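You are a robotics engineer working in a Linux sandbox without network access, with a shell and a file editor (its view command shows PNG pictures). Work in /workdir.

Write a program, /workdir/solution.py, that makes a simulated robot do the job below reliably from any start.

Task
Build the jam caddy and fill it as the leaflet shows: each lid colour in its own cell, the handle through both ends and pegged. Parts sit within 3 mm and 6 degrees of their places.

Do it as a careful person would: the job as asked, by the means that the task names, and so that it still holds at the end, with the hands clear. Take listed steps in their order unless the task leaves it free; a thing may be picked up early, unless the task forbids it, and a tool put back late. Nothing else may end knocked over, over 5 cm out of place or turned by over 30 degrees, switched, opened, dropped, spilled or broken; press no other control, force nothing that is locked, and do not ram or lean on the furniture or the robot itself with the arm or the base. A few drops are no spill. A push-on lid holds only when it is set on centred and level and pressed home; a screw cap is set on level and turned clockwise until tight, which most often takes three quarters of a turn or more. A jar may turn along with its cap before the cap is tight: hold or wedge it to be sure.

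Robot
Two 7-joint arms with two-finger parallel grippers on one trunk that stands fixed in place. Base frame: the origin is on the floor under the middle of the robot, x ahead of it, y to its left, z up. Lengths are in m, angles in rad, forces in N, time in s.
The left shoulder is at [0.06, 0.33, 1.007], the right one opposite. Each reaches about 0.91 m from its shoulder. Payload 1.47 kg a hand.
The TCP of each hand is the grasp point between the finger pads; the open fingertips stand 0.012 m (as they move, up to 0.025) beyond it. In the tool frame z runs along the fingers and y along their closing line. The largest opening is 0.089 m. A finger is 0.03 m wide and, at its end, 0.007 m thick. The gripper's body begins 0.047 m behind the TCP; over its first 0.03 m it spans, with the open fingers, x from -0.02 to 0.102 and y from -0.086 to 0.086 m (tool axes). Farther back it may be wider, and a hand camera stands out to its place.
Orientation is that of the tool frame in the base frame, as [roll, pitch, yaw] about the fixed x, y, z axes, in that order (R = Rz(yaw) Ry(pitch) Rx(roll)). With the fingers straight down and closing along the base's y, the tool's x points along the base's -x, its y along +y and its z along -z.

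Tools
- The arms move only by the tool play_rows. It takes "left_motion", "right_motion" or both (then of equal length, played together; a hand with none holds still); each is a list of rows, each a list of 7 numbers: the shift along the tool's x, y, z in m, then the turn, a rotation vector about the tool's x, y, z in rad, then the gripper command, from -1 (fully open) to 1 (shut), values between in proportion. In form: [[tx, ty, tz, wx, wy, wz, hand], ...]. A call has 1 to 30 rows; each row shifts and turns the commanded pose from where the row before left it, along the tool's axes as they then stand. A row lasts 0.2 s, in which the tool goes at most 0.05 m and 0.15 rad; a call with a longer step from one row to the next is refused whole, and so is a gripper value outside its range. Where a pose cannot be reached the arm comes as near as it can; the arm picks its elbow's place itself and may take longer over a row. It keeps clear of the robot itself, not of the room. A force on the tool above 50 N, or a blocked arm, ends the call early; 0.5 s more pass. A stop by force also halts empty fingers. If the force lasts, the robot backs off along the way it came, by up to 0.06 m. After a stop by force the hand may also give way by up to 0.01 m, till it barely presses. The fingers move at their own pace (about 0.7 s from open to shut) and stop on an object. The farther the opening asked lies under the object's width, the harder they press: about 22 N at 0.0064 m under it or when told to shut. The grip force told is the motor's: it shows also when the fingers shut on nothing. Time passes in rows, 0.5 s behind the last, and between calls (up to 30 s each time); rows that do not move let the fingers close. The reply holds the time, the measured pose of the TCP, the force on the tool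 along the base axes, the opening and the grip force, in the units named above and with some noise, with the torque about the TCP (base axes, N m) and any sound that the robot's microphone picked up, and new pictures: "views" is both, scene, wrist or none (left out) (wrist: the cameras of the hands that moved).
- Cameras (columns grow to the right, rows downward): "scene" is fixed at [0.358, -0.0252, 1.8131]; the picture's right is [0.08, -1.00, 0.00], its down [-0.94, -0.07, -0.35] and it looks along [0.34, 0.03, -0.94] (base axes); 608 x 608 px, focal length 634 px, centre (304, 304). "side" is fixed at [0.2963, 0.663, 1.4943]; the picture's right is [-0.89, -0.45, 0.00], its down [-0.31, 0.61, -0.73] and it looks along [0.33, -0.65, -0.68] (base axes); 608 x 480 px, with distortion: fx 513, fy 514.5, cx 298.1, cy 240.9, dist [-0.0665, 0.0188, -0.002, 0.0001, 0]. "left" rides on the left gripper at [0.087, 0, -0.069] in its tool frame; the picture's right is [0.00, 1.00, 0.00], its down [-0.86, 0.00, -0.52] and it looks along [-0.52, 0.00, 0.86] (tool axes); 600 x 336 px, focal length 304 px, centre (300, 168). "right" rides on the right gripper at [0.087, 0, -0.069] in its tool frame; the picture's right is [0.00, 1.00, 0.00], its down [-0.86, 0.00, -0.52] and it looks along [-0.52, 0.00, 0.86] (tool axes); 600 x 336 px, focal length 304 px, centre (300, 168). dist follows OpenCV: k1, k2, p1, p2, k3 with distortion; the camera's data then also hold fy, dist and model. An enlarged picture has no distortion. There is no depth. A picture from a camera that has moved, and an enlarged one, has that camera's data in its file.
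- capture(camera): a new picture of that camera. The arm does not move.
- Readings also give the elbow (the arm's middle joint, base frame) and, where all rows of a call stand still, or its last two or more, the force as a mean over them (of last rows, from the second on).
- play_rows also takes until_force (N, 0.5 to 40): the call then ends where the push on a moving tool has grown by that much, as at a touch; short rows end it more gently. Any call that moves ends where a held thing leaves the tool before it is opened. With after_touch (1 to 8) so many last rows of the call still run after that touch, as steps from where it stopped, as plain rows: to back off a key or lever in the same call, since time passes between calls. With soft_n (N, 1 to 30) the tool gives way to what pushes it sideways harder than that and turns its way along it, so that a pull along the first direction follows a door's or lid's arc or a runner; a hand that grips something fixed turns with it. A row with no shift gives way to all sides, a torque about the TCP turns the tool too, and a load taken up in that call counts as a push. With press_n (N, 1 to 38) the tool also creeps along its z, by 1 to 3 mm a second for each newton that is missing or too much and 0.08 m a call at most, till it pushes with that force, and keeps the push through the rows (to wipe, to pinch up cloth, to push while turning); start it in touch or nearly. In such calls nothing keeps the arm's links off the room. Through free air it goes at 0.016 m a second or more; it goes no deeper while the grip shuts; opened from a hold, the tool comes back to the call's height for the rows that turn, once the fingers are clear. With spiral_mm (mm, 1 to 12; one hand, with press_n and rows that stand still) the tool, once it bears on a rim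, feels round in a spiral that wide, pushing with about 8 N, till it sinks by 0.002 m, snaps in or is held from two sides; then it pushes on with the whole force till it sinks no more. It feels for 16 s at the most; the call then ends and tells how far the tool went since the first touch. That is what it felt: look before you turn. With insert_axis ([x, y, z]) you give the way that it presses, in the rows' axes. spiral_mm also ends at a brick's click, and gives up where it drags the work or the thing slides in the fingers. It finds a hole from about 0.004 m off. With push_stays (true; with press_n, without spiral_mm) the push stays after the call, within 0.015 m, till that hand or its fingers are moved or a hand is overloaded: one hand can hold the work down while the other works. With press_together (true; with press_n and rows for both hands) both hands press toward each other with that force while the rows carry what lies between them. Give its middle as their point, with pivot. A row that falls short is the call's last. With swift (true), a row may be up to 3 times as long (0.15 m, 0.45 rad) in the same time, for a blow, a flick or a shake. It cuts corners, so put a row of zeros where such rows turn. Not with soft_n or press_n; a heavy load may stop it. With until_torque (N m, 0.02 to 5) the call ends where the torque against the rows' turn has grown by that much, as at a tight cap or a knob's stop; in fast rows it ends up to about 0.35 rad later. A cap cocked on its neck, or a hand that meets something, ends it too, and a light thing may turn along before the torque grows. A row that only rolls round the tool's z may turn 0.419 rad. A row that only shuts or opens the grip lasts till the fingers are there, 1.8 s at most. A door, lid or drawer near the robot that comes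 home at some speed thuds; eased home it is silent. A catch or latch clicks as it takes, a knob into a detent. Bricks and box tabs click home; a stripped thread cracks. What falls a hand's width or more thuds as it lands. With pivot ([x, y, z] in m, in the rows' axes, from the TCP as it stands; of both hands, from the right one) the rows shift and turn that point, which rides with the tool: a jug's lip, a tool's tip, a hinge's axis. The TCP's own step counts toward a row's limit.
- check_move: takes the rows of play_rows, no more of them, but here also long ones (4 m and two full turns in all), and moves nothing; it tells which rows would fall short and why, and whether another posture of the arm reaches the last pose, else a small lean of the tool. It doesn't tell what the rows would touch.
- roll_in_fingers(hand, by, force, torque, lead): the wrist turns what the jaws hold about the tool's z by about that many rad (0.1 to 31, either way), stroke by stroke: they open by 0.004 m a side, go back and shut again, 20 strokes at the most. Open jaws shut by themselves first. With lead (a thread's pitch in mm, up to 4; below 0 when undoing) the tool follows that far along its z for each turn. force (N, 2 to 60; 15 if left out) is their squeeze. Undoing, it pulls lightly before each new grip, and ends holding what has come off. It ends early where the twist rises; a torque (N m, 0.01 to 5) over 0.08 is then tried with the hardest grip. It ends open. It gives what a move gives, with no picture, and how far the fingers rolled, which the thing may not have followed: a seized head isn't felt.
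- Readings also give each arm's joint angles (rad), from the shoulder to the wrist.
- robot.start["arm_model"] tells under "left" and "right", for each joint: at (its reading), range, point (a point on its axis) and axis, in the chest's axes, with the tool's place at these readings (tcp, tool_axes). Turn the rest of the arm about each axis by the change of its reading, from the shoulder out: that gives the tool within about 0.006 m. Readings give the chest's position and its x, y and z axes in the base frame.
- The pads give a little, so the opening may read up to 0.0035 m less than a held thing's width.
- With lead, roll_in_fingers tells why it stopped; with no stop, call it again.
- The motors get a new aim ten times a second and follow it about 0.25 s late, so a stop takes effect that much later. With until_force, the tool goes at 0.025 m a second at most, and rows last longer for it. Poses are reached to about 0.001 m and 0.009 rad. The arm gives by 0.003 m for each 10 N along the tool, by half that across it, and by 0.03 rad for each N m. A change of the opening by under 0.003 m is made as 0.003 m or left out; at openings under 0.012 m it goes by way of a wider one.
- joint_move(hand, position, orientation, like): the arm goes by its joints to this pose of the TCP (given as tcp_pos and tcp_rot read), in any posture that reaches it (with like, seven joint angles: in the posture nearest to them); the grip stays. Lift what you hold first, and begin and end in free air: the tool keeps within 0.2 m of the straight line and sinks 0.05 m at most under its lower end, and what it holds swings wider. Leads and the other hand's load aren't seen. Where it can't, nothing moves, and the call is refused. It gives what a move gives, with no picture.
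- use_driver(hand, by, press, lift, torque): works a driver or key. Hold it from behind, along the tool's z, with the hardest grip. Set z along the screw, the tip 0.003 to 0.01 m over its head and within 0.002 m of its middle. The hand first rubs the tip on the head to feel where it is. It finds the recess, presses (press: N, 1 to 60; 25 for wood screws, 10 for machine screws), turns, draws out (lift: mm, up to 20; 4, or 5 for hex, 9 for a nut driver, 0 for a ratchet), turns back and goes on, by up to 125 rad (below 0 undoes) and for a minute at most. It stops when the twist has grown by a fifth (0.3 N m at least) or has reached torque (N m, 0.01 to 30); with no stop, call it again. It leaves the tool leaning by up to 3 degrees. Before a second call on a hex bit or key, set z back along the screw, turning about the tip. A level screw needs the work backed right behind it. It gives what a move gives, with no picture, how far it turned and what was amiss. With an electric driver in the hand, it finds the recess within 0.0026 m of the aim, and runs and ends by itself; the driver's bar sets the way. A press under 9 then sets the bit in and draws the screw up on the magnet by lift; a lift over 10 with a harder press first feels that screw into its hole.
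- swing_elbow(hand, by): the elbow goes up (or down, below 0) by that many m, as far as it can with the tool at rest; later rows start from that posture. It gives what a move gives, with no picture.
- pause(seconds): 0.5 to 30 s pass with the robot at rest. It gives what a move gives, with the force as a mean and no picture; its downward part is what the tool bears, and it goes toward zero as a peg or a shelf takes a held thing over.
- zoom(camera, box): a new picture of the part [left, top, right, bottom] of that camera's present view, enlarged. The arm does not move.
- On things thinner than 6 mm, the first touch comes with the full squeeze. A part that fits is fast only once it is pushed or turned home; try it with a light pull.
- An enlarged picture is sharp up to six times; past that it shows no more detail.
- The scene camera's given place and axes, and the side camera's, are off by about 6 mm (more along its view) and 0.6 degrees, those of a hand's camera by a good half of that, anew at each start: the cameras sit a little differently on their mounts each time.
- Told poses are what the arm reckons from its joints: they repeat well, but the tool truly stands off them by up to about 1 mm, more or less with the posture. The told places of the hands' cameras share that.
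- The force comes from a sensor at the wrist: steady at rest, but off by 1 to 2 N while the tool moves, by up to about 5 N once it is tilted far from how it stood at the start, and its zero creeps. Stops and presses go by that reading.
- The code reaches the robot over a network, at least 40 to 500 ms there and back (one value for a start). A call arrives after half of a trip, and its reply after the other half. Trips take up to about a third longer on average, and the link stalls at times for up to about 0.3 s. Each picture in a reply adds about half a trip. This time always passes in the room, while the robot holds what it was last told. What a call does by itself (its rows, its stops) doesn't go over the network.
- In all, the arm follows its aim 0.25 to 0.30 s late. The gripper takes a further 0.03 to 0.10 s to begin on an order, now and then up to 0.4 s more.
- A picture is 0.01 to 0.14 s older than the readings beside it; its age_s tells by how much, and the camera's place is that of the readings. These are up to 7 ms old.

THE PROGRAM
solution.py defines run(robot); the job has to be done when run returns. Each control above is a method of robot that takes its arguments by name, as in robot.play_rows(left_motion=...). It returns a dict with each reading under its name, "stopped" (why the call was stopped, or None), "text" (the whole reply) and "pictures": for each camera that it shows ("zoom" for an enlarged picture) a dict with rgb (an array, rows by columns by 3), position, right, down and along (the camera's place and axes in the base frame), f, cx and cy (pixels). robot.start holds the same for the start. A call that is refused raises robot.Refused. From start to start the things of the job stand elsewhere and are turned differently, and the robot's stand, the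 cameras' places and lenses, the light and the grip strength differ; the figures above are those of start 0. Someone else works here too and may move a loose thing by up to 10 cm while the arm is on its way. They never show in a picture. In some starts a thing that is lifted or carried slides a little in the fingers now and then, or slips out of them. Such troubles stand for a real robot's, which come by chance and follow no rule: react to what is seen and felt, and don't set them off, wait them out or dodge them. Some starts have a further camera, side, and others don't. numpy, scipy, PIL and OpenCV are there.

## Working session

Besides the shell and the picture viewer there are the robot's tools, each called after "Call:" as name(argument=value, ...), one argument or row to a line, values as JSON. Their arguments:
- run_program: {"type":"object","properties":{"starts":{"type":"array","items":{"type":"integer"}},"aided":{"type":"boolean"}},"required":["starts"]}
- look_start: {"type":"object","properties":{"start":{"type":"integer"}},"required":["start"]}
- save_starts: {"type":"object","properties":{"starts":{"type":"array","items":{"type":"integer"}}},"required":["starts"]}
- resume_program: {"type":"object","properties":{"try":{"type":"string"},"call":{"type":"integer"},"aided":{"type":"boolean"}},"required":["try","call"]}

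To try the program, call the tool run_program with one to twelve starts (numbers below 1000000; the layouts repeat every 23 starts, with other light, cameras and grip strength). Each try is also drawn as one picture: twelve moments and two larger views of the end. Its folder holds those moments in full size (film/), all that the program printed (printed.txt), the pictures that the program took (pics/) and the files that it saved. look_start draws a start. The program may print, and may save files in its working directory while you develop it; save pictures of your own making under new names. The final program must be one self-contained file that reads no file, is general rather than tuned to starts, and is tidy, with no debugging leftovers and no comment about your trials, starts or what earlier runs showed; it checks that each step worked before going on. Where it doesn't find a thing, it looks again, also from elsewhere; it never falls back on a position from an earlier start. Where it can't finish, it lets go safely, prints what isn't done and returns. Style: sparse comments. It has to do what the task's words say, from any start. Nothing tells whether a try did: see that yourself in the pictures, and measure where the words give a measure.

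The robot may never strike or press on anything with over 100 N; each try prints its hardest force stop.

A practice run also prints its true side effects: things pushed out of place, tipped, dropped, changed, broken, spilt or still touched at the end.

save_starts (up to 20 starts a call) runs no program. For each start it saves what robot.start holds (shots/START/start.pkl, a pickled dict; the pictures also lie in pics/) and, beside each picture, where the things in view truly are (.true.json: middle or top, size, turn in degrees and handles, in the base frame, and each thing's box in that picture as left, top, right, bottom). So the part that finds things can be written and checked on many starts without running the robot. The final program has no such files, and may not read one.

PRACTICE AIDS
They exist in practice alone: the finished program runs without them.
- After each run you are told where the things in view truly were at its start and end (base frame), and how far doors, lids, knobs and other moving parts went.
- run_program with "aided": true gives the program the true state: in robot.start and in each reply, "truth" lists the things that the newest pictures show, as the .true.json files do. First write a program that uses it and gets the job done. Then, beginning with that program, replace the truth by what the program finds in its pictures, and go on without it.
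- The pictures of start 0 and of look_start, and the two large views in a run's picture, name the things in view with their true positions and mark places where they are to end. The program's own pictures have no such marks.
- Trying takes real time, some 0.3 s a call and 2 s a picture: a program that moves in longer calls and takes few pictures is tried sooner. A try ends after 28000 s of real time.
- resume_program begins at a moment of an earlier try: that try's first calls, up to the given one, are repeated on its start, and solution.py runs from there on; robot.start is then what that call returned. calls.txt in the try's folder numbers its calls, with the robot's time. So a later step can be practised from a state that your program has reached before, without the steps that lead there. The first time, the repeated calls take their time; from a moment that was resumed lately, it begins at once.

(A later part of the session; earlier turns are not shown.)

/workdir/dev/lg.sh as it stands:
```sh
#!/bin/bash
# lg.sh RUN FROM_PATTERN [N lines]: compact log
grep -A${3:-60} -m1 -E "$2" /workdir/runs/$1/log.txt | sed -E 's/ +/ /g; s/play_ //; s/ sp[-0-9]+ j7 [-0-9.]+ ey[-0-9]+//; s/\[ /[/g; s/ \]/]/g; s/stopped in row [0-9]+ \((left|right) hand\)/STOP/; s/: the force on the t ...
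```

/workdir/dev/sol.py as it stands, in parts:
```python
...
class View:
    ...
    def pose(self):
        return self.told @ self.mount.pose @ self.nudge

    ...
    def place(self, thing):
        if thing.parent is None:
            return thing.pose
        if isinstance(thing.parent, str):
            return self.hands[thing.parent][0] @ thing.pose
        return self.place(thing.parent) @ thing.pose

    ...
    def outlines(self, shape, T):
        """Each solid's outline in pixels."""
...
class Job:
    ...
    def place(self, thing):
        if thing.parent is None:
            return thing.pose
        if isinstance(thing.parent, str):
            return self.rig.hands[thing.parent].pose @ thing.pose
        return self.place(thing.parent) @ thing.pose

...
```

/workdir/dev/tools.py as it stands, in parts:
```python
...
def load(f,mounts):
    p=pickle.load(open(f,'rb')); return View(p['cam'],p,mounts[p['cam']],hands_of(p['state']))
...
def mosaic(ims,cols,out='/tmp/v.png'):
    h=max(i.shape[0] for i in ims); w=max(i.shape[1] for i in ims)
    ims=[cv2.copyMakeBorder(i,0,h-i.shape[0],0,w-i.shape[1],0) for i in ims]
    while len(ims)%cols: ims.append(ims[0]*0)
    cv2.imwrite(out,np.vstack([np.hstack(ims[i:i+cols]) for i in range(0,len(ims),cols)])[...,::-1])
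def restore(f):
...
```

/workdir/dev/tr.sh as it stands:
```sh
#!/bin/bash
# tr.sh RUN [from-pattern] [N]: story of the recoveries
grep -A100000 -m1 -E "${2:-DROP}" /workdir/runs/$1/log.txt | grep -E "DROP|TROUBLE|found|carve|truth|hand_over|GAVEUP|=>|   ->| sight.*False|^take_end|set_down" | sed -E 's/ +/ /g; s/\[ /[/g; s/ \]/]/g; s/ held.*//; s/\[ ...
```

```bash
cd /workdir && cat dev/cv.py dev/show.py; python3 dev/cv.py 1.0 018_start15:34 ; ls runs/018_start15 | head -30 | tr '\n' ' '
```

```text
from tools import *
# cv.py scale RUN:N ... : the views of carve dumps, with the colour map below if 'm'
z=float(sys.argv[1]); ims=[]
for a in sys.argv[2:]:
    run,n,*m=a.split(':'); V,U,W,_,_=restore(f'/workdir/runs/{run}/carve{int(n):03d}.pkl')
    for lay in ([0,1] if m else [0]):
      for v in (V[:-1]+V[:1])[:4]+V[-1:]:
        im=v.rgb if lay==0 else np.dstack([v.colour(U[0].colour)*255]*3).astype(np.uint8)
        k=z*336/im.shape[0]; ims.append(cv2.resize(im,None,fx=k,fy=k,interpolation=cv2.INTER_AREA))
mosaic(ims,5)
from tools import *
import glob
run=sys.argv[1]; ims=[]; z=float(sys.argv[2])
for n in sys.argv[3:]:
    f=f'/workdir/runs/{run}/'+(f'fit{int(n):03d}.pkl' if n.isdigit() else f'sight{int(n[1:]):03d}.pkl')
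    V,U,W,free,re=restore(f)
    if re: print(n,[(t.name,round(a,2),b) for t,(a,b) in fit(V,U,W,free,re).items()])
    for v in V:
        im=cv2.resize(v.rgb,None,fx=z,fy=z,interpolation=cv2.INTER_CUBIC)
        for t in U:
            k,X,uv,nn,sc,w=v.edges(t,W)
            if len(k)==0: continue
            off,c=v.nearest_edge(uv,nn,np.maximum(.7*sc,1.5))
            for a,o,cc,s in zip((uv+.5)*z-.5,off,c,sc):
                cv2.circle(im,(int(a[0]*16),int(a[1]*16)),10,(0,255,0) if abs(o/s)<max(.4,.6/s) and cc>.05 else (255,0,255),-1,cv2.LINE_AA,4)
        cv2.putText(im,n+v.camera[0],(3,15),0,.55,(255,255,0),2); ims.append(im)
mosaic(ims,2 if z>1.2 else 3 if z>.8 else 4)
calls.txt carve030.pkl carve034.pkl carve038.pkl carve054.pkl carve058.pkl carve062.pkl carve078.pkl carve082.pkl carve086.pkl carve102.pkl carve106.pkl carve110.pkl carve126.pkl carve130.pkl carve134.pkl end.pkl film film.png fit001.pkl fit002.pkl fit003.pkl fit004.pkl fit005.pkl log.txt pics printed.txt sight005.pkl sight006.pkl sight007.pkl 
```

```bash
cd /workdir/dev && cat > t50.py <<'E'
from tools import *
ims=[]
for n in (30,34):
    V,U,W,_,_=restore(f'/workdir/runs/018_start15/carve{n:03d}.pkl'); d=pickle.load(open(f'/workdir/runs/018_start15/carve{n:03d}.pkl','rb'))
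    for v in (V[0],V[2],V[-1]):
        im=v.rgb.copy()
        if v is V[-1]: im[d['pixels'][:,1],d['pixels'][:,0],2]=255
        for t in W[1:-1]:
            if t.kind!='holder':
                for o in v.outlines(t.shape,v.place(t)): cv2.polylines(im,[o.astype(np.int32)],True,(0,255,255),1)
        ims.append(cv2.resize(im,None,fx=400/im.shape[0],fy=400/im.shape[0])[:, :620])
    print([(t.name,t.pose[:3,3].round().tolist()) for t in W if t.kind in('short divider','long divider','slat')])
mosaic(ims,3)
E
python3 t50.py; head -104 ../runs/018_start15/log.txt | grep -E "sight|DROP|choose|->" | cut -c1-150
```

```text
[('slat', [644.0, 324.0, 731.0]), ('slat', [589.0, 325.0, 731.0]), ('short divider', [760.0, 247.0, 731.0]), ('short divider', [694.0, 349.0, 731.0]), ('long divider', [701.0, 322.0, 857.0])]
[('slat', [644.0, 324.0, 731.0]), ('slat', [589.0, 325.0, 731.0]), ('short divider', [760.0, 247.0, 731.0]), ('short divider', [694.0, 349.0, 731.0]), ('long divider', [701.0, 322.0, 857.0])]
 sight5 frame r30 True 0.80 0.67 (737.4,23.7,728.6 h-0.67 t0.0) moved 12.3
 sight6 frame r0 True 0.84 0.60 (737.7,22.5,727.6 h-1.04 t0.0) moved 2.1
 sight7 frame r30 True 0.78 0.67 (625.7,42.5,727.9 h0.04 t0.0) moved 3.6
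 sight3 handle r15 True 0.96 0.99 (749.1,-269.0,741.0 h-0.99 t0.0) moved 3.4
 sight3 red jar r15 True 0.82 0.91 (668.7,-272.7,730.9 h-0.19 t0.0) moved 1.4
 sight3 orange jar r15 True 0.79 0.87 (582.1,-356.2,730.9 h-1.31 t0.0) moved 1.2
 sight3 yellow jar r15 True 0.68 0.84 (585.1,-186.0,730.9 h-0.49 t0.0) moved 1.0
 sight3 green jar r15 True 0.86 0.83 (583.6,-271.1,730.9 h-1.90 t0.0) moved 1.4
 sight3 blue jar r15 True 0.87 0.97 (667.7,-358.0,730.8 h-0.19 t0.0) moved 3.0
 sight3 purple jar r15 True 0.88 0.93 (670.5,-187.6,730.8 h0.08 t0.0) moved 0.9
 sight2 slat r15 True 0.98 0.91 (644.2,324.1,731.1 h-0.87 t0.0) moved 4.7
 sight2 slat r15 True 0.99 0.94 (589.2,325.0,731.1 h-0.83 t0.0) moved 4.8
 sight2 long divider r15 False 0.43 0.46 (755.4,426.3,731.0 h0.50 t0.0) moved 0.0
 sight2 short divider r15 True 0.87 0.92 (759.9,246.8,731.0 h-1.13 t0.0) moved 5.5
 sight2 short divider r15 True 0.57 0.79 (693.9,348.7,731.0 h-0.98 t0.0) moved 12.5
 sight2 peg r15 True 0.88 0.98 (661.8,183.5,732.0 h-1.09 t0.0) moved 2.8
 sight2 peg r15 True 0.86 0.98 (591.5,184.7,732.0 h-1.08 t0.0) moved 2.6
choose long divider [call 45, 185s]
   -> left 11.8 (755.3,427.8,774.1 h-89.50 t165.0) held [ -12.65    0.     41.18 -119.27  119.27  -15.7 ]
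 sight20 long divider r30 False 0.38 0.24 (755.4,426.3,731.0 h0.50 t0.0) moved 0.0
 sight20 long divider r130 True 0.85 0.71 (700.7,321.0,730.9 h-1.08 t0.0) moved 119.8
choose long divider [call 50, 216s]
   -> left 11.8 (700.7,319.4,774.0 h88.92 t165.0) held [ -12.65    0.     41.18 -119.27  119.27  -15.7 ]
 sight21 long divider r30 True 0.88 0.63 (701.1,321.8,730.8 h-0.80 t0.0) moved 1.2
 sight22 long divider r0 True 0.90 0.72 (701.1,322.0,731.0 h-0.81 t0.0) moved 0.2
DROP long divider (701.1,322.3,857.4 h-1.15 t0.3)
```

View /tmp/v.png

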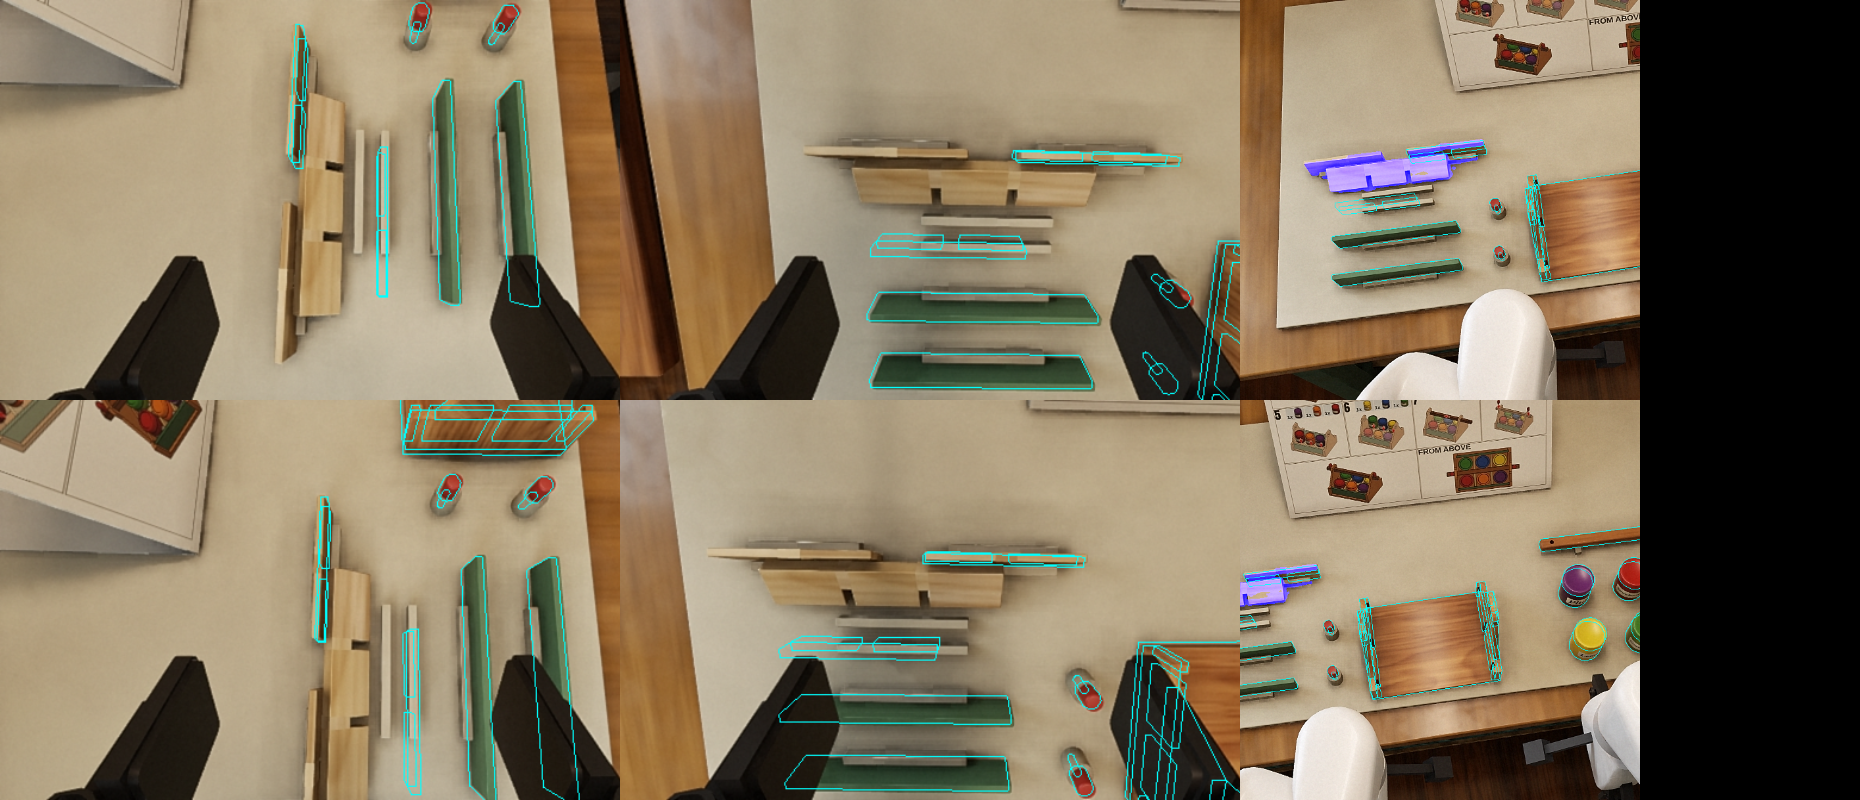

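```bash
cd /workdir
dev/tr.sh 018_start29 DROP 60; echo ----; dev/tr.sh 018_start33 DROP 45
```

```text
DROP handle (765.6,-272.9,884.8 h-179.19 t5.0)
TROUBLE the handle has slipped from the fingers
 truth [([0.806, -0.276, 0.739], -97.0, 180, [0.731, 0.747])]
 carve29 handle scene 3283px -> True middle [807. -277. 740.] h-8 t1
 found handle (807.1,-276.9,732.0 h-7.57 t0.5)
 -> right 16.031596393708533 (800.9,-292.8,761.5 h82.43 t160.0)
 -> right 16.08248988339239 (800.7,-292.4,761.0 h82.53 t160.0)
 -> right 16.11726919918627 (800.7,-292.3,760.8 h82.47 t160.0)
TROUBLE the fingers do not get hold of the handle
 truth [([0.806, -0.276, 0.739], -97.0, 180, [0.731, 0.747])]
 carve43 handle scene 3287px -> True middle [807. -277. 740.] h-8 t3
 found handle (807.7,-276.9,732.4 h-7.60 t3.0)
 -> right 16.0 (791.9,-370.8,758.2 h-97.67 t172.0)
take_end handle 
 => handle (0.2,-0.5,100.1 h0.12 t0.8) misfit 0.9
 -> left 14.0 (596.0,184.8,784.7 h90.00 t160.0)
DROP peg (595.4,176.0,884.4 h-0.04 t0.3)
TROUBLE the peg has slipped from the fingers
 truth [([0.6, 0.174, 0.765], -117.0, 23, [0.744, 0.787]), ([0.665, 0.176, 0.752], -89.0, 0, [0.732, 0.772])]
 carve73 peg scene 231px -> True middle [601. 174. 766.] h79 t24
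 found peg (594.0,177.8,747.5 h79.12 t23.6)
 -> left 14.0 (612.9,177.2,797.4 h95.10 t157.8)
 => peg (0.1,101.1,94.7 h-0.05 t0.8) misfit 0.8
 -> left 14.0 (658.9,189.4,784.7 h120.00 t160.0)
DROP peg (656.2,94.9,884.1 h57.69 t0.4)
TROUBLE the peg has slipped from the fingers
 truth [([0.618, 0.121, 0.844], -115.0, 0, [0.824, 0.864]), ([0.688, 0.137, 0.738], -114.0, 90, [0.729, 0.747])]
 carve94 peg scene 209px -> True middle [689. 137. 738.] h157 t90
 found peg (670.9,145.6,737.9 h156.66 t90.2)
 -> left 5.8992788450968785 (661.1,154.4,764.5 h155.80 t160.0)
TROUBLE the left hand does not get where it is sent
TROUBLE the left hand does not come free
TROUBLE the frame cannot be brought within reach
TROUBLE the frame cannot be brought within reach
TROUBLE the frame cannot be brought within reach
GAVEUP peg the frame cannot be brought within reach
----
DROP peg (591.0,96.4,884.2 h1.62 t0.2)
TROUBLE the peg has slipped from the fingers
 truth [([0.602, 0.131, 0.738], 57.0, 90, [0.729, 0.747]), ([0.651, 0.116, 0.752], -88.0, 0, [0.732, 0.772])]
 carve47 peg scene 215px -> True middle [602. 131. 738.] h93 t87
 found peg (585.5,142.2,736.6 h92.56 t86.9)
 -> left 13.589313266994559 (617.7,125.7,756.9 h146.52 t180.0)
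set_down left 
 truth [([0.704, 0.092, 0.738], -178.0, 90, [0.73, 0.746]), ([0.651, 0.116, 0.752], -88.0, 0, [0.732, 0.772])]
 carve56 peg scene 203px -> True middle [704. 92. 738.] h86 t90
 found peg (704.6,72.4,738.1 h86.15 t90.5)
 -> left 6.0 (702.5,75.5,759.7 h91.11 t174.6)
hand_over left peg 
 => peg (-1.2,102.1,94.2 h0.28 t0.5) misfit 0.9
 -> left 14.0 (646.5,130.6,786.7 h107.01 t160.0)
DROP peg (633.6,-60.5,885.3 h34.90 t0.8)
TROUBLE the peg has slipped from the fingers
 truth [([0.622, 0.043, 0.844], -40.0, 0, [0.824, 0.864]), ([0.805, 0.044, 0.738], -48.0, 90, [0.728, 0.748])]
 carve80 peg scene 197px -> True middle [806. 44. 738.] h42 t90
 found peg (820.5,57.2,737.9 h42.38 t90.1)
 -> right 13.575898299701818 (778.6,25.2,760.7 h-138.23 t160.0)
 -> right 13.576229154176339 (778.2,24.9,760.7 h-138.50 t160.0)
 sight83 peg r30 False 0.19 0.87 (820.2,56.7,737.9 h41.90 t90.1) moved 0.0
 sight83 peg r130 False 0.19 0.87 (820.2,56.7,737.9 h41.90 t90.1) moved 0.0
TROUBLE the peg is not to be seen
 truth [([0.622, 0.043, 0.844], -40.0, 0, [0.824, 0.864]), ([0.811, 0.04, 0.738], -68.0, 90, [0.73, 0.746])]
 carve91 peg scene 201px -> True middle [811. 40. 739.] h-173 t94
 found peg (829.6,47.5,740.6 h-173.05 t94.2)
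 -> left 13.598832965812097 (779.4,32.0,760.7 h-158.43 t160.0)
 -> left 13.598928677288564 (779.1,31.7,760.5 h-158.16 t160.0)
 sight94 peg r30 False 0.00 0.00 (829.2,47.5,740.4 h-172.77 t94.2) moved 0.0
 sight94 peg r130 False 0.00 0.00 (829.2,47.5,740.4 h-172.77 t94.2) moved 0.0
TROUBLE the peg is not to be seen
 truth [([0.622, 0.043, 0.844], -40.0, 0, [0.824, 0.864]), ([0.849, 0.055, 0.738], 9.0, 90, [0.73, 0.746])]
 carve102 peg scene 204px -> True middle [848. 55. 738.] h88 t91
 found peg (850.3,35.4,738.3 h87.94 t90.9)
TROUBLE there is no way to take the peg
TROUBLE there is no way to take the peg
TROUBLE there is no way to take the peg
GAVEUP peg there is no way to take the peg
```

```bash
cd /workdir && dev/lg.sh 018_start29 "found  peg \(670|found peg \(670|found +peg \(670" 48; echo; dev/lg.sh 018_start29 "found +handle" 26
```

```text
 found peg (670.9,145.6,737.9 h156.66 t90.2)
choose peg [call 301, 1017s]
choose_anyhow peg [call 301, 1018s]
 -> left 5.8992788450968785 (661.1,154.4,764.5 h155.80 t160.0) held [2.62 4. 29.24 -47.12 58.18 -67.53]
 #302 r (514.8,-223.3,972.7 h85.29 t157.8) w88.8 F[-0.2 0.1 0.2] 
 #303 r (526.4,-231.6,979.5 h65.38 t155.6) w88.8 F[0. 0.1 0.4] 
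 #304 l (666.9,151.1,858.8 h155.71 t158.8) w84.5 F[1.4 -2.5 20.6] 
TROUBLE the left hand does not get where it is sent
clear_hands [call 304, 1056s]
 #305 l (666.6,151.5,857.3 h155.82 t159.0) w84.0 F[-0.38 -2.24 20.45] 
 #306 l (661.2,153.3,893.0 h155.85 t160.0) w88.8 F[-1.1 0.3 0.7] 10 
TROUBLE the left hand does not come free
clear_hands [call 306, 1067s]
 #307 l (661.3,153.3,892.8 h155.91 t160.0) w88.8 F[-1.16 0.2 0.78] 
 #308 l (661.3,153.3,912.3 h155.85 t160.0) w88.8 F[-1.4 0. 0.8] 10 
 #309 l (400.3,149.9,909.0 h90.10 t179.9) w88.8 F[-0.3 0.2 -0.2] 
 #310 joint l (400.3,149.9,849.4 h90.22 t179.8) w88.8 F[-0.3 -0.2 -0.2] 
 #311 l (400.2,150.0,849.6 h90.22 t179.8) w88.8 F[-0.21 -0.15 -0.09] 
 #312 r (526.6,-231.7,979.7 h65.50 t155.6) w88.8 F[-0.13 0. 0.24] 
 #313 r (526.6,-231.7,979.7 h65.50 t155.6) w88.8 F[-0.14 0.01 0.23] 10 
 #314 r (408.8,-155.5,912.8 h-103.23 t178.2) w88.8 F[0.2 -0.4 0.3] 
 #315 r (400.7,-150.5,908.2 h-89.99 t180.0) w88.8 F[0.1 -0.2 0.4] 
 #316 joint r (400.1,-149.6,850.6 h-89.99 t179.9) w88.8 F[0.3 0. 0.5] 
 #317 r (400.0,-149.8,850.5 h-89.99 t179.9) w88.8 F[-0.03 0.04 0.54] 
check_frame [call 317, 1099s]
 settle frame 0.23 0.00 d[-9.5 17.81 0.05 -0. 0. -0.74]
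 settle frame 0.87 0.41 d[35.16 5.04 -0.01 -0. -0. 10.54]
draw_frame_near [call 318, 1111s]
 #319 l (629.5,130.3,935.1 h-169.17 t159.7) w88.8 F[-1.2 -0.6 1.2] 
 sight96 frame r30 True 0.94 0.61 (647.2,43.1,730.9 h11.22 t0.0) moved 1.0
 #321 l (629.2,130.2,935.2 h-169.28 t159.7) w45.1 F[-1.39 -0.6 1.12] 
 #322 l (629.9,130.8,894.4 h-169.17 t159.7) w45.1 F[-0.7 -0.5 1.2] 
 sight97 frame r0 True 0.98 0.50 (647.2,43.1,731.0 h11.20 t0.0) moved 0.2
 #324 l (629.8,130.4,874.0 h-169.28 t159.7) w45.1 F[-0.7 -0.7 1.8] 6 STOP
 #325 l (629.0,130.9,923.5 h-169.30 t159.7) w45.1 F[-1.3 -0.3 0.7] 
 #326 l (629.7,130.5,934.0 h-169.34 t159.7) w45.1 F[-1.6 -0.4 0.6] 
 sight98 frame r30 True 0.94 0.54 (647.5,43.1,730.7 h11.23 t0.0) moved 0.4
 #328 l (629.7,130.6,934.0 h-169.34 t159.7) w45.1 F[-1.42 -0.42 0.63] 
 #329 l (630.5,131.2,892.9 h-169.22 t159.7) w45.1 F[-1.2 0.1 0.2] 
 sight99 frame r0 True 0.98 0.50 (647.4,43.1,730.8 h11.22 t0.0) moved 0.1
 #331 l (630.5,130.8,874.0 h-169.24 t159.8) w45.1 F[-1.4 -0.7 1.8] 6 STOP
 #332 l (630.0,130.9,924.4 h-169.36 t159.7) w45.1 F[-1.2 0. 1.2] 
 #333 l (630.4,130.8,933.1 h-169.28 t159.7) w45.1 F[-1.3 -0.4 1.] 
 sight100 frame r30 True 0.95 0.55 (647.4,43.5,730.8 h11.19 t0.0) moved 0.4
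 #335 l (630.6,130.8,933.2 h-169.28 t159.7) w45.1 F[-1.19 -0.34 0.91] 
 #336 l (629.8,131.5,893.8 h-169.28 t159.7) w45.1 F[-1.4 -0.5 1.] 
 sight101 frame r0 True 0.99 0.50 (647.3,43.4,730.8 h11.21 t0.0) moved 0.1
 #338 l (630.0,131.0,874.0 h-169.28 t159.7) w45.1 F[-1.6 -0.2 1.5] 6 STOP
 #339 l (630.1,131.0,924.1 h-169.24 t159.7) w45.1 F[-1.2 -0.3 1.1] 

 found handle (807.1,-276.9,732.0 h-7.57 t0.5)
thread handle [call 81, 296s]
choose handle [call 81, 296s]
choose_anyhow handle [call 81, 296s]
 -> right 16.031596393708533 (800.9,-292.8,761.5 h82.43 t160.0) held [-5.5 -3.98 33.38 116.66 -116.6 -19.89]
 #82 l (520.1,143.3,962.6 h-82.10 t162.4) w88.8 F[-1.2 0.4 0.8] 
 #83 l (533.9,142.0,968.1 h-61.86 t160.9) w88.8 F[-1.1 0.4 0.9] 
 #84 r (761.5,-293.7,912.3 h82.74 t160.2) w88.8 F[-0.1 0.2 -0.1] 
 #85 r (777.1,-292.7,837.1 h82.81 t160.1) w88.8 F[0.1 0.2 0.2] 
 sight30 handle r30 True 0.79 0.97 (806.7,-276.6,731.7 h-7.48 t0.6) moved 1.0
 #87 r (776.8,-292.9,836.7 h82.45 t160.1) w27.6 F[-0.01 0.32 0.] 
 #88 r (797.5,-290.5,795.9 h82.65 t160.0) w27.6 F[0. 1. 0.2] 
 sight31 handle r0 True 0.91 0.96 (806.8,-276.5,731.5 h-7.47 t0.6) moved 0.5
 #90 r (797.9,-291.6,795.9 h82.65 t160.0) w27.6 F[0.1 0.5 0.1] 6 
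 #91 r (776.4,-293.0,845.8 h82.54 t160.0) w27.6 F[0.1 0.2 0.2] 
choose handle [call 91, 343s]
choose_anyhow handle [call 91, 343s]
 -> right 16.08248988339239 (800.7,-292.4,761.0 h82.53 t160.0) held [-5.5 -4.06 33.36 116.79 -116.93 -20.49]
 #92 r (775.3,-294.0,836.5 h82.68 t160.2) w27.6 F[-0.2 0.3 0.] 
 sight32 handle r30 True 0.84 0.96 (807.0,-276.5,731.4 h-7.51 t0.7) moved 0.6
 #94 r (775.3,-294.2,836.2 h82.68 t160.2) w27.6 F[-0.02 0.4 -0.04] 
 #95 r (794.3,-292.1,803.9 h82.64 t160.2) w27.6 F[0. 0.1 0.3] 
 sight33 handle r0 True 0.86 0.97 (807.0,-276.3,731.4 h-7.53 t0.9) moved 0.8
 #97 r (795.4,-292.7,781.9 h82.60 t160.2) w27.6 F[-0.2 0.2 0.2] 6 
 #98 r (775.4,-294.0,832.4 h82.41 t160.3) w27.6 F[-0.2 0.5 0.3] 
choose handle [call 98, 357s]
choose_anyhow handle [call 98, 358s]
```

```bash
cd /workdir && dev/lg.sh 018_start33 "found +peg \(820" 20; dev/lg.sh 018_start33 "found +peg \(829" 18;  dev/lg.sh 018_start33 "^set_down" 10
```

```text
 found peg (820.5,57.2,737.9 h42.38 t90.1)
choose peg [call 266, 1188s]
choose_anyhow peg [call 266, 1189s]
 -> right 13.575898299701818 (778.6,25.2,760.7 h-138.23 t160.0) held [41.54 4. 39.41 -93.54 -76.31 65.65]
 #267 r (760.7,17.4,837.3 h-137.93 t160.0) w88.8 F[0.7 0.3 -0.3] 
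 sight81 peg r30 True 0.89 0.99 (820.5,56.9,737.8 h42.32 t90.1) moved 0.3
 #269 r (760.6,17.4,836.6 h-137.93 t160.0) w25.6 F[0.63 0.31 -0.22] 
 #270 r (778.2,24.3,794.3 h-138.05 t160.0) w25.6 F[0.4 0.2 -0.6] 
 sight82 peg r0 True 0.95 0.97 (820.2,56.7,737.9 h41.90 t90.1) moved 0.4
 #272 r (777.4,24.3,759.9 h-137.93 t159.9) w25.6 F[-0.5 0. 1.4] 6 
 #273 r (778.6,25.0,764.1 h-137.95 t159.6) w0.0 F[0.02 -0.2 3.18] 
 #274 r (778.6,25.0,764.1 h-137.95 t159.7) w25.9 F[0.52 0.27 0.21] 
 #275 r (764.9,17.5,809.4 h-137.95 t159.6) w25.9 F[0.5 0.5 -0.3] 
choose peg [call 275, 1235s]
choose_anyhow peg [call 275, 1236s]
 -> right 13.576229154176339 (778.2,24.9,760.7 h-138.50 t160.0) held [41.53 4. 39.44 -93.59 -76.32 65.64]
 #276 r (759.8,15.7,835.4 h-138.45 t160.0) w25.9 F[0.9 0.7 0.1] 
 sight83 peg r30 False 0.19 0.87 (820.2,56.7,737.9 h41.90 t90.1) moved 0.0
 sight83 peg r130 False 0.19 0.87 (820.2,56.7,737.9 h41.90 t90.1) moved 0.0
TROUBLE the peg is not to be seen
clear_hands [call 277, 1243s]
 found peg (829.6,47.5,740.6 h-173.05 t94.2)
choose peg [call 299, 1322s]
choose_anyhow peg [call 299, 1323s]
 -> left 13.598832965812097 (779.4,32.0,760.7 h-158.43 t160.0) held [42.43 4. 36.8 -67.25 -88.84 50.88]
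 #300 l (765.1,37.7,836.4 h-158.50 t160.0) w88.8 F[0.2 -0.4 -0.6] 
 sight92 peg r30 True 0.81 0.97 (829.3,48.0,740.5 h-172.16 t94.2) moved 0.6
 #302 l (765.0,37.6,835.1 h-158.50 t160.0) w25.9 F[0.27 -0.42 -0.59] 
 #303 l (779.6,31.7,796.0 h-158.60 t159.9) w25.9 F[0. -0.5 0.2] 
 sight93 peg r0 True 0.89 0.97 (829.2,47.5,740.4 h-172.77 t94.2) moved 0.7
 #305 l (779.1,32.6,759.9 h-158.54 t160.0) w25.9 F[-0.1 -0.4 0.7] 6 
 #306 l (779.0,32.8,759.4 h-158.54 t160.0) w0.0 F[-0.11 -0.33 0.81] 
 #307 l (779.1,32.9,759.9 h-158.48 t160.0) w25.9 F[0.1 -0.12 0.41] 
 #308 l (764.5,38.5,809.8 h-158.54 t160.0) w25.9 F[0.2 -0.2 -0.6] 
choose peg [call 308, 1376s]
choose_anyhow peg [call 308, 1377s]
 -> left 13.598928677288564 (779.1,31.7,760.5 h-158.16 t160.0) held [42.43 4. 36.81 -67.29 -88.84 50.89]
 #309 l (765.2,38.2,833.6 h-158.04 t160.0) w25.9 F[0.1 -0.3 -0.6] 
 sight94 peg r30 False 0.00 0.00 (829.2,47.5,740.4 h-172.77 t94.2) moved 0.0
 sight94 peg r130 False 0.00 0.00 (829.2,47.5,740.4 h-172.77 t94.2) moved 0.0
set_down left [call 145, 652s]
 #146 r (409.0,-151.5,911.5 h-103.80 t178.6) w88.8 F[0.3 0.2 0.5] 
 #147 r (400.0,-150.1,907.5 h-90.39 t179.6) w88.8 F[0.3 -0.1 0.3] 
 #148 joint r (400.5,-149.9,850.1 h-89.99 t179.8) w88.8 F[0.4 0.2 0.6] 
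 #149 l (701.7,107.6,796.9 h-87.70 t179.5) w13.6 F[0. -0.3 -0.4] 
 #150 l (702.5,108.0,757.4 h-87.70 t179.5) w13.6 F[0.1 -0.3 0.5] 4 STOP
release left [call 150, 694s]
 #151 l (702.4,107.9,757.4 h-87.70 t179.5) w21.6 F[0. -0.45 -0.07] 
 #152 l (701.6,107.7,807.5 h-87.70 t179.6) w21.6 F[0. -0.5 -0.2] 
 #153 l (701.7,107.7,807.5 h-87.70 t179.5) w88.8 F[0.04 -0.42 -0.21] 
locate peg [call 153, 702s]
```

```bash
cd /workdir/runs && for d in 01[3-8]_*; do [ -f $d/log.txt ] || continue; s=$(grep -E "left the tool|held thing" $d/log.txt | sed -E 's/ +/ /g; s/F\[.*//' | cut -c1-70 | tr '\n' ';'); n=$(grep -c "^release" $d/log.txt); [ -n "$s" ] && echo "$d n=$n $s"; done; echo; for d in 01[3-8]_*; do [ -f $d/log.txt ] || continue; s=$(grep -E "^ settle (slat|long|short|.* jar|handle|peg)" $d/log.txt | wc -l); echo -n "$d:$(grep -c '^release' $d/log.txt)/$s "; done
```

```text
013_start3 n=1  #100 play_ l (609.9,112.2,927.9 h88.58 t160.3) w0.0 ;
016_start0 n=15  #368 play_ r (596.8,-304.0,882.6 h-90.10 t160.2) w34.7 ;
017_start12 n=9  #56 play_ r (669.3,-228.4,823.2 h104.25 t170.0) w6.9 ;
018_start25 n=4  #388 play_ l (712.2,194.7,908.6 h-179.01 t177.6) w0.0 ;
018_start27 n=5  #357 play_ r (577.8,-214.7,826.5 h-120.93 t179.8) w24.4 ;

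013_start0:3/0 013_start1:3/0 013_start2:3/0 013_start3:1/0 014_start1:12/0 014_start2:12/0 014_start4:3/0 014_start5:11/0 014_start6:0/0 014_start7:11/0 014_start8:12/0 014_start9:6/0 015_start7:0/0 016_start0:15/18 016_start5:15/20 016_start6:15/36 016_start7:15/19 017_start1:2/44 017_start10:7/46 017_start11:7/31 017_start12:9/34 017_start13:8/30 017_start14:13/38 017_start15:0/0 017_start16:3/18 017_start2:2/7 017_start4:1/56 017_start8:2/7 017_start9:7/25 018_start15:0/0 018_start24:3/8 018_start25:4/13 018_start26:4/9 018_start27:5/13 018_start28:3/8 018_start29:3/7 018_start30:0/0 018_start31:4/6 018_start33:4/2 
```

```bash
cd /workdir && dev/tr.sh 018_start25 "^survey" 50 | cut -c1-120; echo ---; dev/tr.sh 018_start27 "^survey" 60 | cut -c1-120
```

```text
 sight6 frame r0 False 0.06 0.40 (712.1,56.9,733.3 h1.11 t0.0) moved 0.0
 sight7 frame r0 False 0.06 0.40 (712.1,56.9,733.3 h1.11 t0.0) moved 0.0
 sight8 frame r30 False 0.15 0.40 (712.1,56.9,733.3 h1.11 t0.0) moved 0.0
 -> left 11.8 (670.9,358.2,773.9 h91.20 t165.0)
DROP long divider (641.6,229.1,883.0 h10.33 t0.1)
TROUBLE the long divider has slipped from the fingers
 truth [([0.69, 0.265, 0.745], -58.0, 87, [0.731, 0.758])]
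 carve33 long divider scene 6283px -> True middle [690. 265. 744.] h32 t90
 found long divider (675.5,255.7,744.3 h31.74 t90.4)
 -> left 34.0 (726.4,206.0,757.5 h121.77 t175.1)
hand_over left long divider 
 => long divider (0.5,0.5,8.8 h0.33 t1.0) misfit 1.6
 -> left 5.8 (729.0,393.5,773.9 h-89.03 t165.0)
DROP short divider (709.4,358.8,883.6 h164.37 t0.5)
TROUBLE the short divider has slipped from the fingers
 truth [([0.704, 0.27, 0.748], 81.0, 180, [0.731, 0.765]), ([0.733, 0.288, 0.748], -90.0, 0, [0.731, 0.765])]
 carve60 short divider scene 1604px -> True middle [704. 271. 748.] h171 t180
 found short divider (704.1,271.0,765.3 h170.72 t179.7)
 -> left 5.8 (698.5,233.9,764.8 h-99.26 t175.2)
hand_over left short divider 
hand_over right short divider 
 => short divider (-0.4,-26.4,8.3 h89.86 t1.6) misfit 1.9
 -> left 5.8 (731.0,323.2,773.8 h90.89 t165.0)
DROP short divider (722.9,267.0,883.0 h8.14 t0.5)
TROUBLE the short divider has slipped from the fingers
 truth [([0.6, 0.02, 0.756], 0.0, 0, [0.739, 0.773]), ([0.756, 0.284, 0.741], -90.0, 114, [0.731, 0.751])]
 carve87 short divider scene 2701px -> True middle [756. 284. 741.] h-179 t116
 found short divider (740.9,283.6,748.8 h-179.29 t116.1)
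 -> left 30.26580914382884 (749.9,348.0,765.2 h-89.29 t160.0)
 -> left 33.02618443497462 (756.9,227.2,755.7 h90.55 t180.0)
 sight90 short divider r30 False 0.27 0.86 (741.2,283.1,748.1 h-179.45 t116.4) moved 0.0
 sight90 short divider r130 False 0.27 0.86 (741.2,283.1,748.1 h-179.45 t116.4) moved 0.0
TROUBLE the short divider is not to be seen
 truth [([0.6, 0.02, 0.756], 0.0, 0, [0.739, 0.773]), ([0.764, 0.28, 0.734], -94.0, 90, [0.731, 0.737])]
 carve98 short divider scene 3063px -> True middle [764. 280. 736.] h176 t92
 found short divider (747.2,280.7,736.3 h176.36 t91.8)
 -> left 34.16729789151351 (760.6,223.7,758.4 h-93.64 t180.0)
set_down left 
 truth [([0.6, 0.02, 0.756], 0.0, 0, [0.739, 0.773]), ([0.752, 0.198, 0.734], -178.0, 90, [0.731, 0.737])]
 carve107 short divider scene 3101px -> True middle [752. 198. 735.] h92 t88
 found short divider (751.2,214.9,734.1 h92.35 t88.1)
 -> left 34.0 (714.5,197.1,757.0 h-177.64 t178.1)
hand_over left short divider 
TROUBLE the short divider has slipped from the fingers
 truth [([0.6, 0.02, 0.756], 0.0, 0, [0.739, 0.773]), ([0.754, 0.201, 0.734], 178.0, 90, [0.731, 0.737])]
 carve117 short divider scene 3101px -> True middle [754. 201. 734.] h88 t89
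 found short divider (754.1,218.0,734.0 h87.90 t88.6)
 -> left 34.0 (716.1,202.9,756.6 h177.90 t178.6)
hand_over left short divider 
 => short divider (-0.1,28.5,8.0 h90.09 t0.5) misfit 1.1
---
 -> right 45.0 (663.5,-214.0,799.0 h105.16 t170.0)
 sight22 purple jar r0 False 0.06 0.00 (664.5,-216.2,730.3 h0.16 t0.0) moved 0.0
 sight23 purple jar r0 False 0.04 0.00 (664.5,-216.2,730.3 h0.16 t0.0) moved 0.0
 -> right 45.0 (663.4,-212.4,798.4 h105.16 t170.0)
 sight24 purple jar r30 False 0.27 0.71 (664.5,-216.2,730.3 h0.16 t0.0) moved 0.0
 -> right 45.0 (686.9,-153.4,798.1 h105.16 t170.0)
DROP purple jar (687.7,-158.5,884.0 h15.51 t0.2)
TROUBLE the purple jar has slipped from the fingers
 truth [([0.69, -0.159, 0.76], -81.0, 0, [0.731, 0.789])]
 carve34 purple jar scene 1291px -> True middle [689. -158. 761.] h5 t1
 found purple jar (688.3,-158.6,731.5 h5.23 t1.5)
 -> right 45.0 (688.2,-153.7,799.6 h110.21 t169.3)
 => purple jar (-31.7,-56.4,8.2 h-0.00 t1.4) misfit 1.4
 -> right 45.0 (571.1,-387.8,799.0 h-137.21 t170.0)
DROP orange jar (570.4,-304.7,884.6 h136.71 t0.3)
TROUBLE the orange jar has slipped from the fingers
 truth [([0.573, -0.521, 0.745], 179.0, 90, [0.72, 0.77])]
 carve55 orange jar scene 2867px -> True middle [573. -522. 744.] h-111 t96
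 found orange jar (574.1,-492.8,747.3 h-111.33 t95.6)
 -> right 45.837465991095755 (573.9,-497.9,749.2 h-92.71 t160.0)
set_down right 
 truth [([0.659, -0.205, 0.754], 180.0, 90, [0.728, 0.78])]
 carve64 orange jar scene 1596px -> True middle [658. -205. 755.] h54 t88
 found orange jar (658.7,-175.7,753.9 h54.21 t87.9)
 -> right 46.0 (661.2,-194.2,766.9 h89.14 t167.8)
hand_over right orange jar 
TROUBLE the orange jar is not where it should be
 truth [([0.555, -0.017, 0.768], -35.0, 0, [0.739, 0.797])]
 carve86 orange jar scene 2286px -> True middle [554. -16. 769.] h-10 t1
 found orange jar (553.8,-16.1,740.3 h-9.72 t0.6)
 => orange jar (-30.4,-2.6,8.5 h0.00 t0.6) misfit 2.8
 -> right 45.0 (660.5,-306.4,799.0 h-106.07 t170.0)
DROP red jar (623.0,-180.0,882.7 h164.39 t0.3)
TROUBLE the red jar has slipped from the fingers
 truth [([0.621, -0.144, 0.754], 46.0, 90, [0.729, 0.779])]
 carve96 red jar scene 1010px -> True middle [619. -142. 755.] h-105 t87
 found red jar (639.8,-162.3,753.9 h-104.62 t87.3)
 -> right 46.0 (628.9,-150.8,767.0 h134.63 t165.3)
hand_over right red jar 
 => red jar (-31.4,55.1,7.8 h0.00 t0.6) misfit 1.3
 -> right 45.0 (579.1,-215.0,801.7 h-121.04 t180.0)
TROUBLE the yellow jar has slipped from the fingers
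 truth [([0.576, -0.213, 0.76], -73.0, 0, [0.731, 0.789])]
 carve120 yellow jar scene 2112px -> True middle [575. -212. 761.] h-2 t2
 found yellow jar (575.1,-213.2,731.6 h-2.23 t1.6)
 -> right 45.0 (575.2,-211.3,802.3 h-122.22 t178.4)
DROP yellow jar (575.0,-212.4,858.4 h147.58 t1.5)
TROUBLE the yellow jar has slipped from the fingers
 truth [([0.626, -0.234, 0.754], -112.0, 90, [0.722, 0.786])]
 carve130 yellow jar scene 1817px -> True middle [625. -233. 754.] h-30 t91
 found yellow jar (598.3,-221.7,754.7 h-29.58 t90.8)
 -> right 46.0 (616.6,-227.7,767.0 h157.77 t173.6)
hand_over right yellow jar 
 => yellow jar (29.6,-55.3,8.8 h0.00 t0.2) misfit 1.6
```

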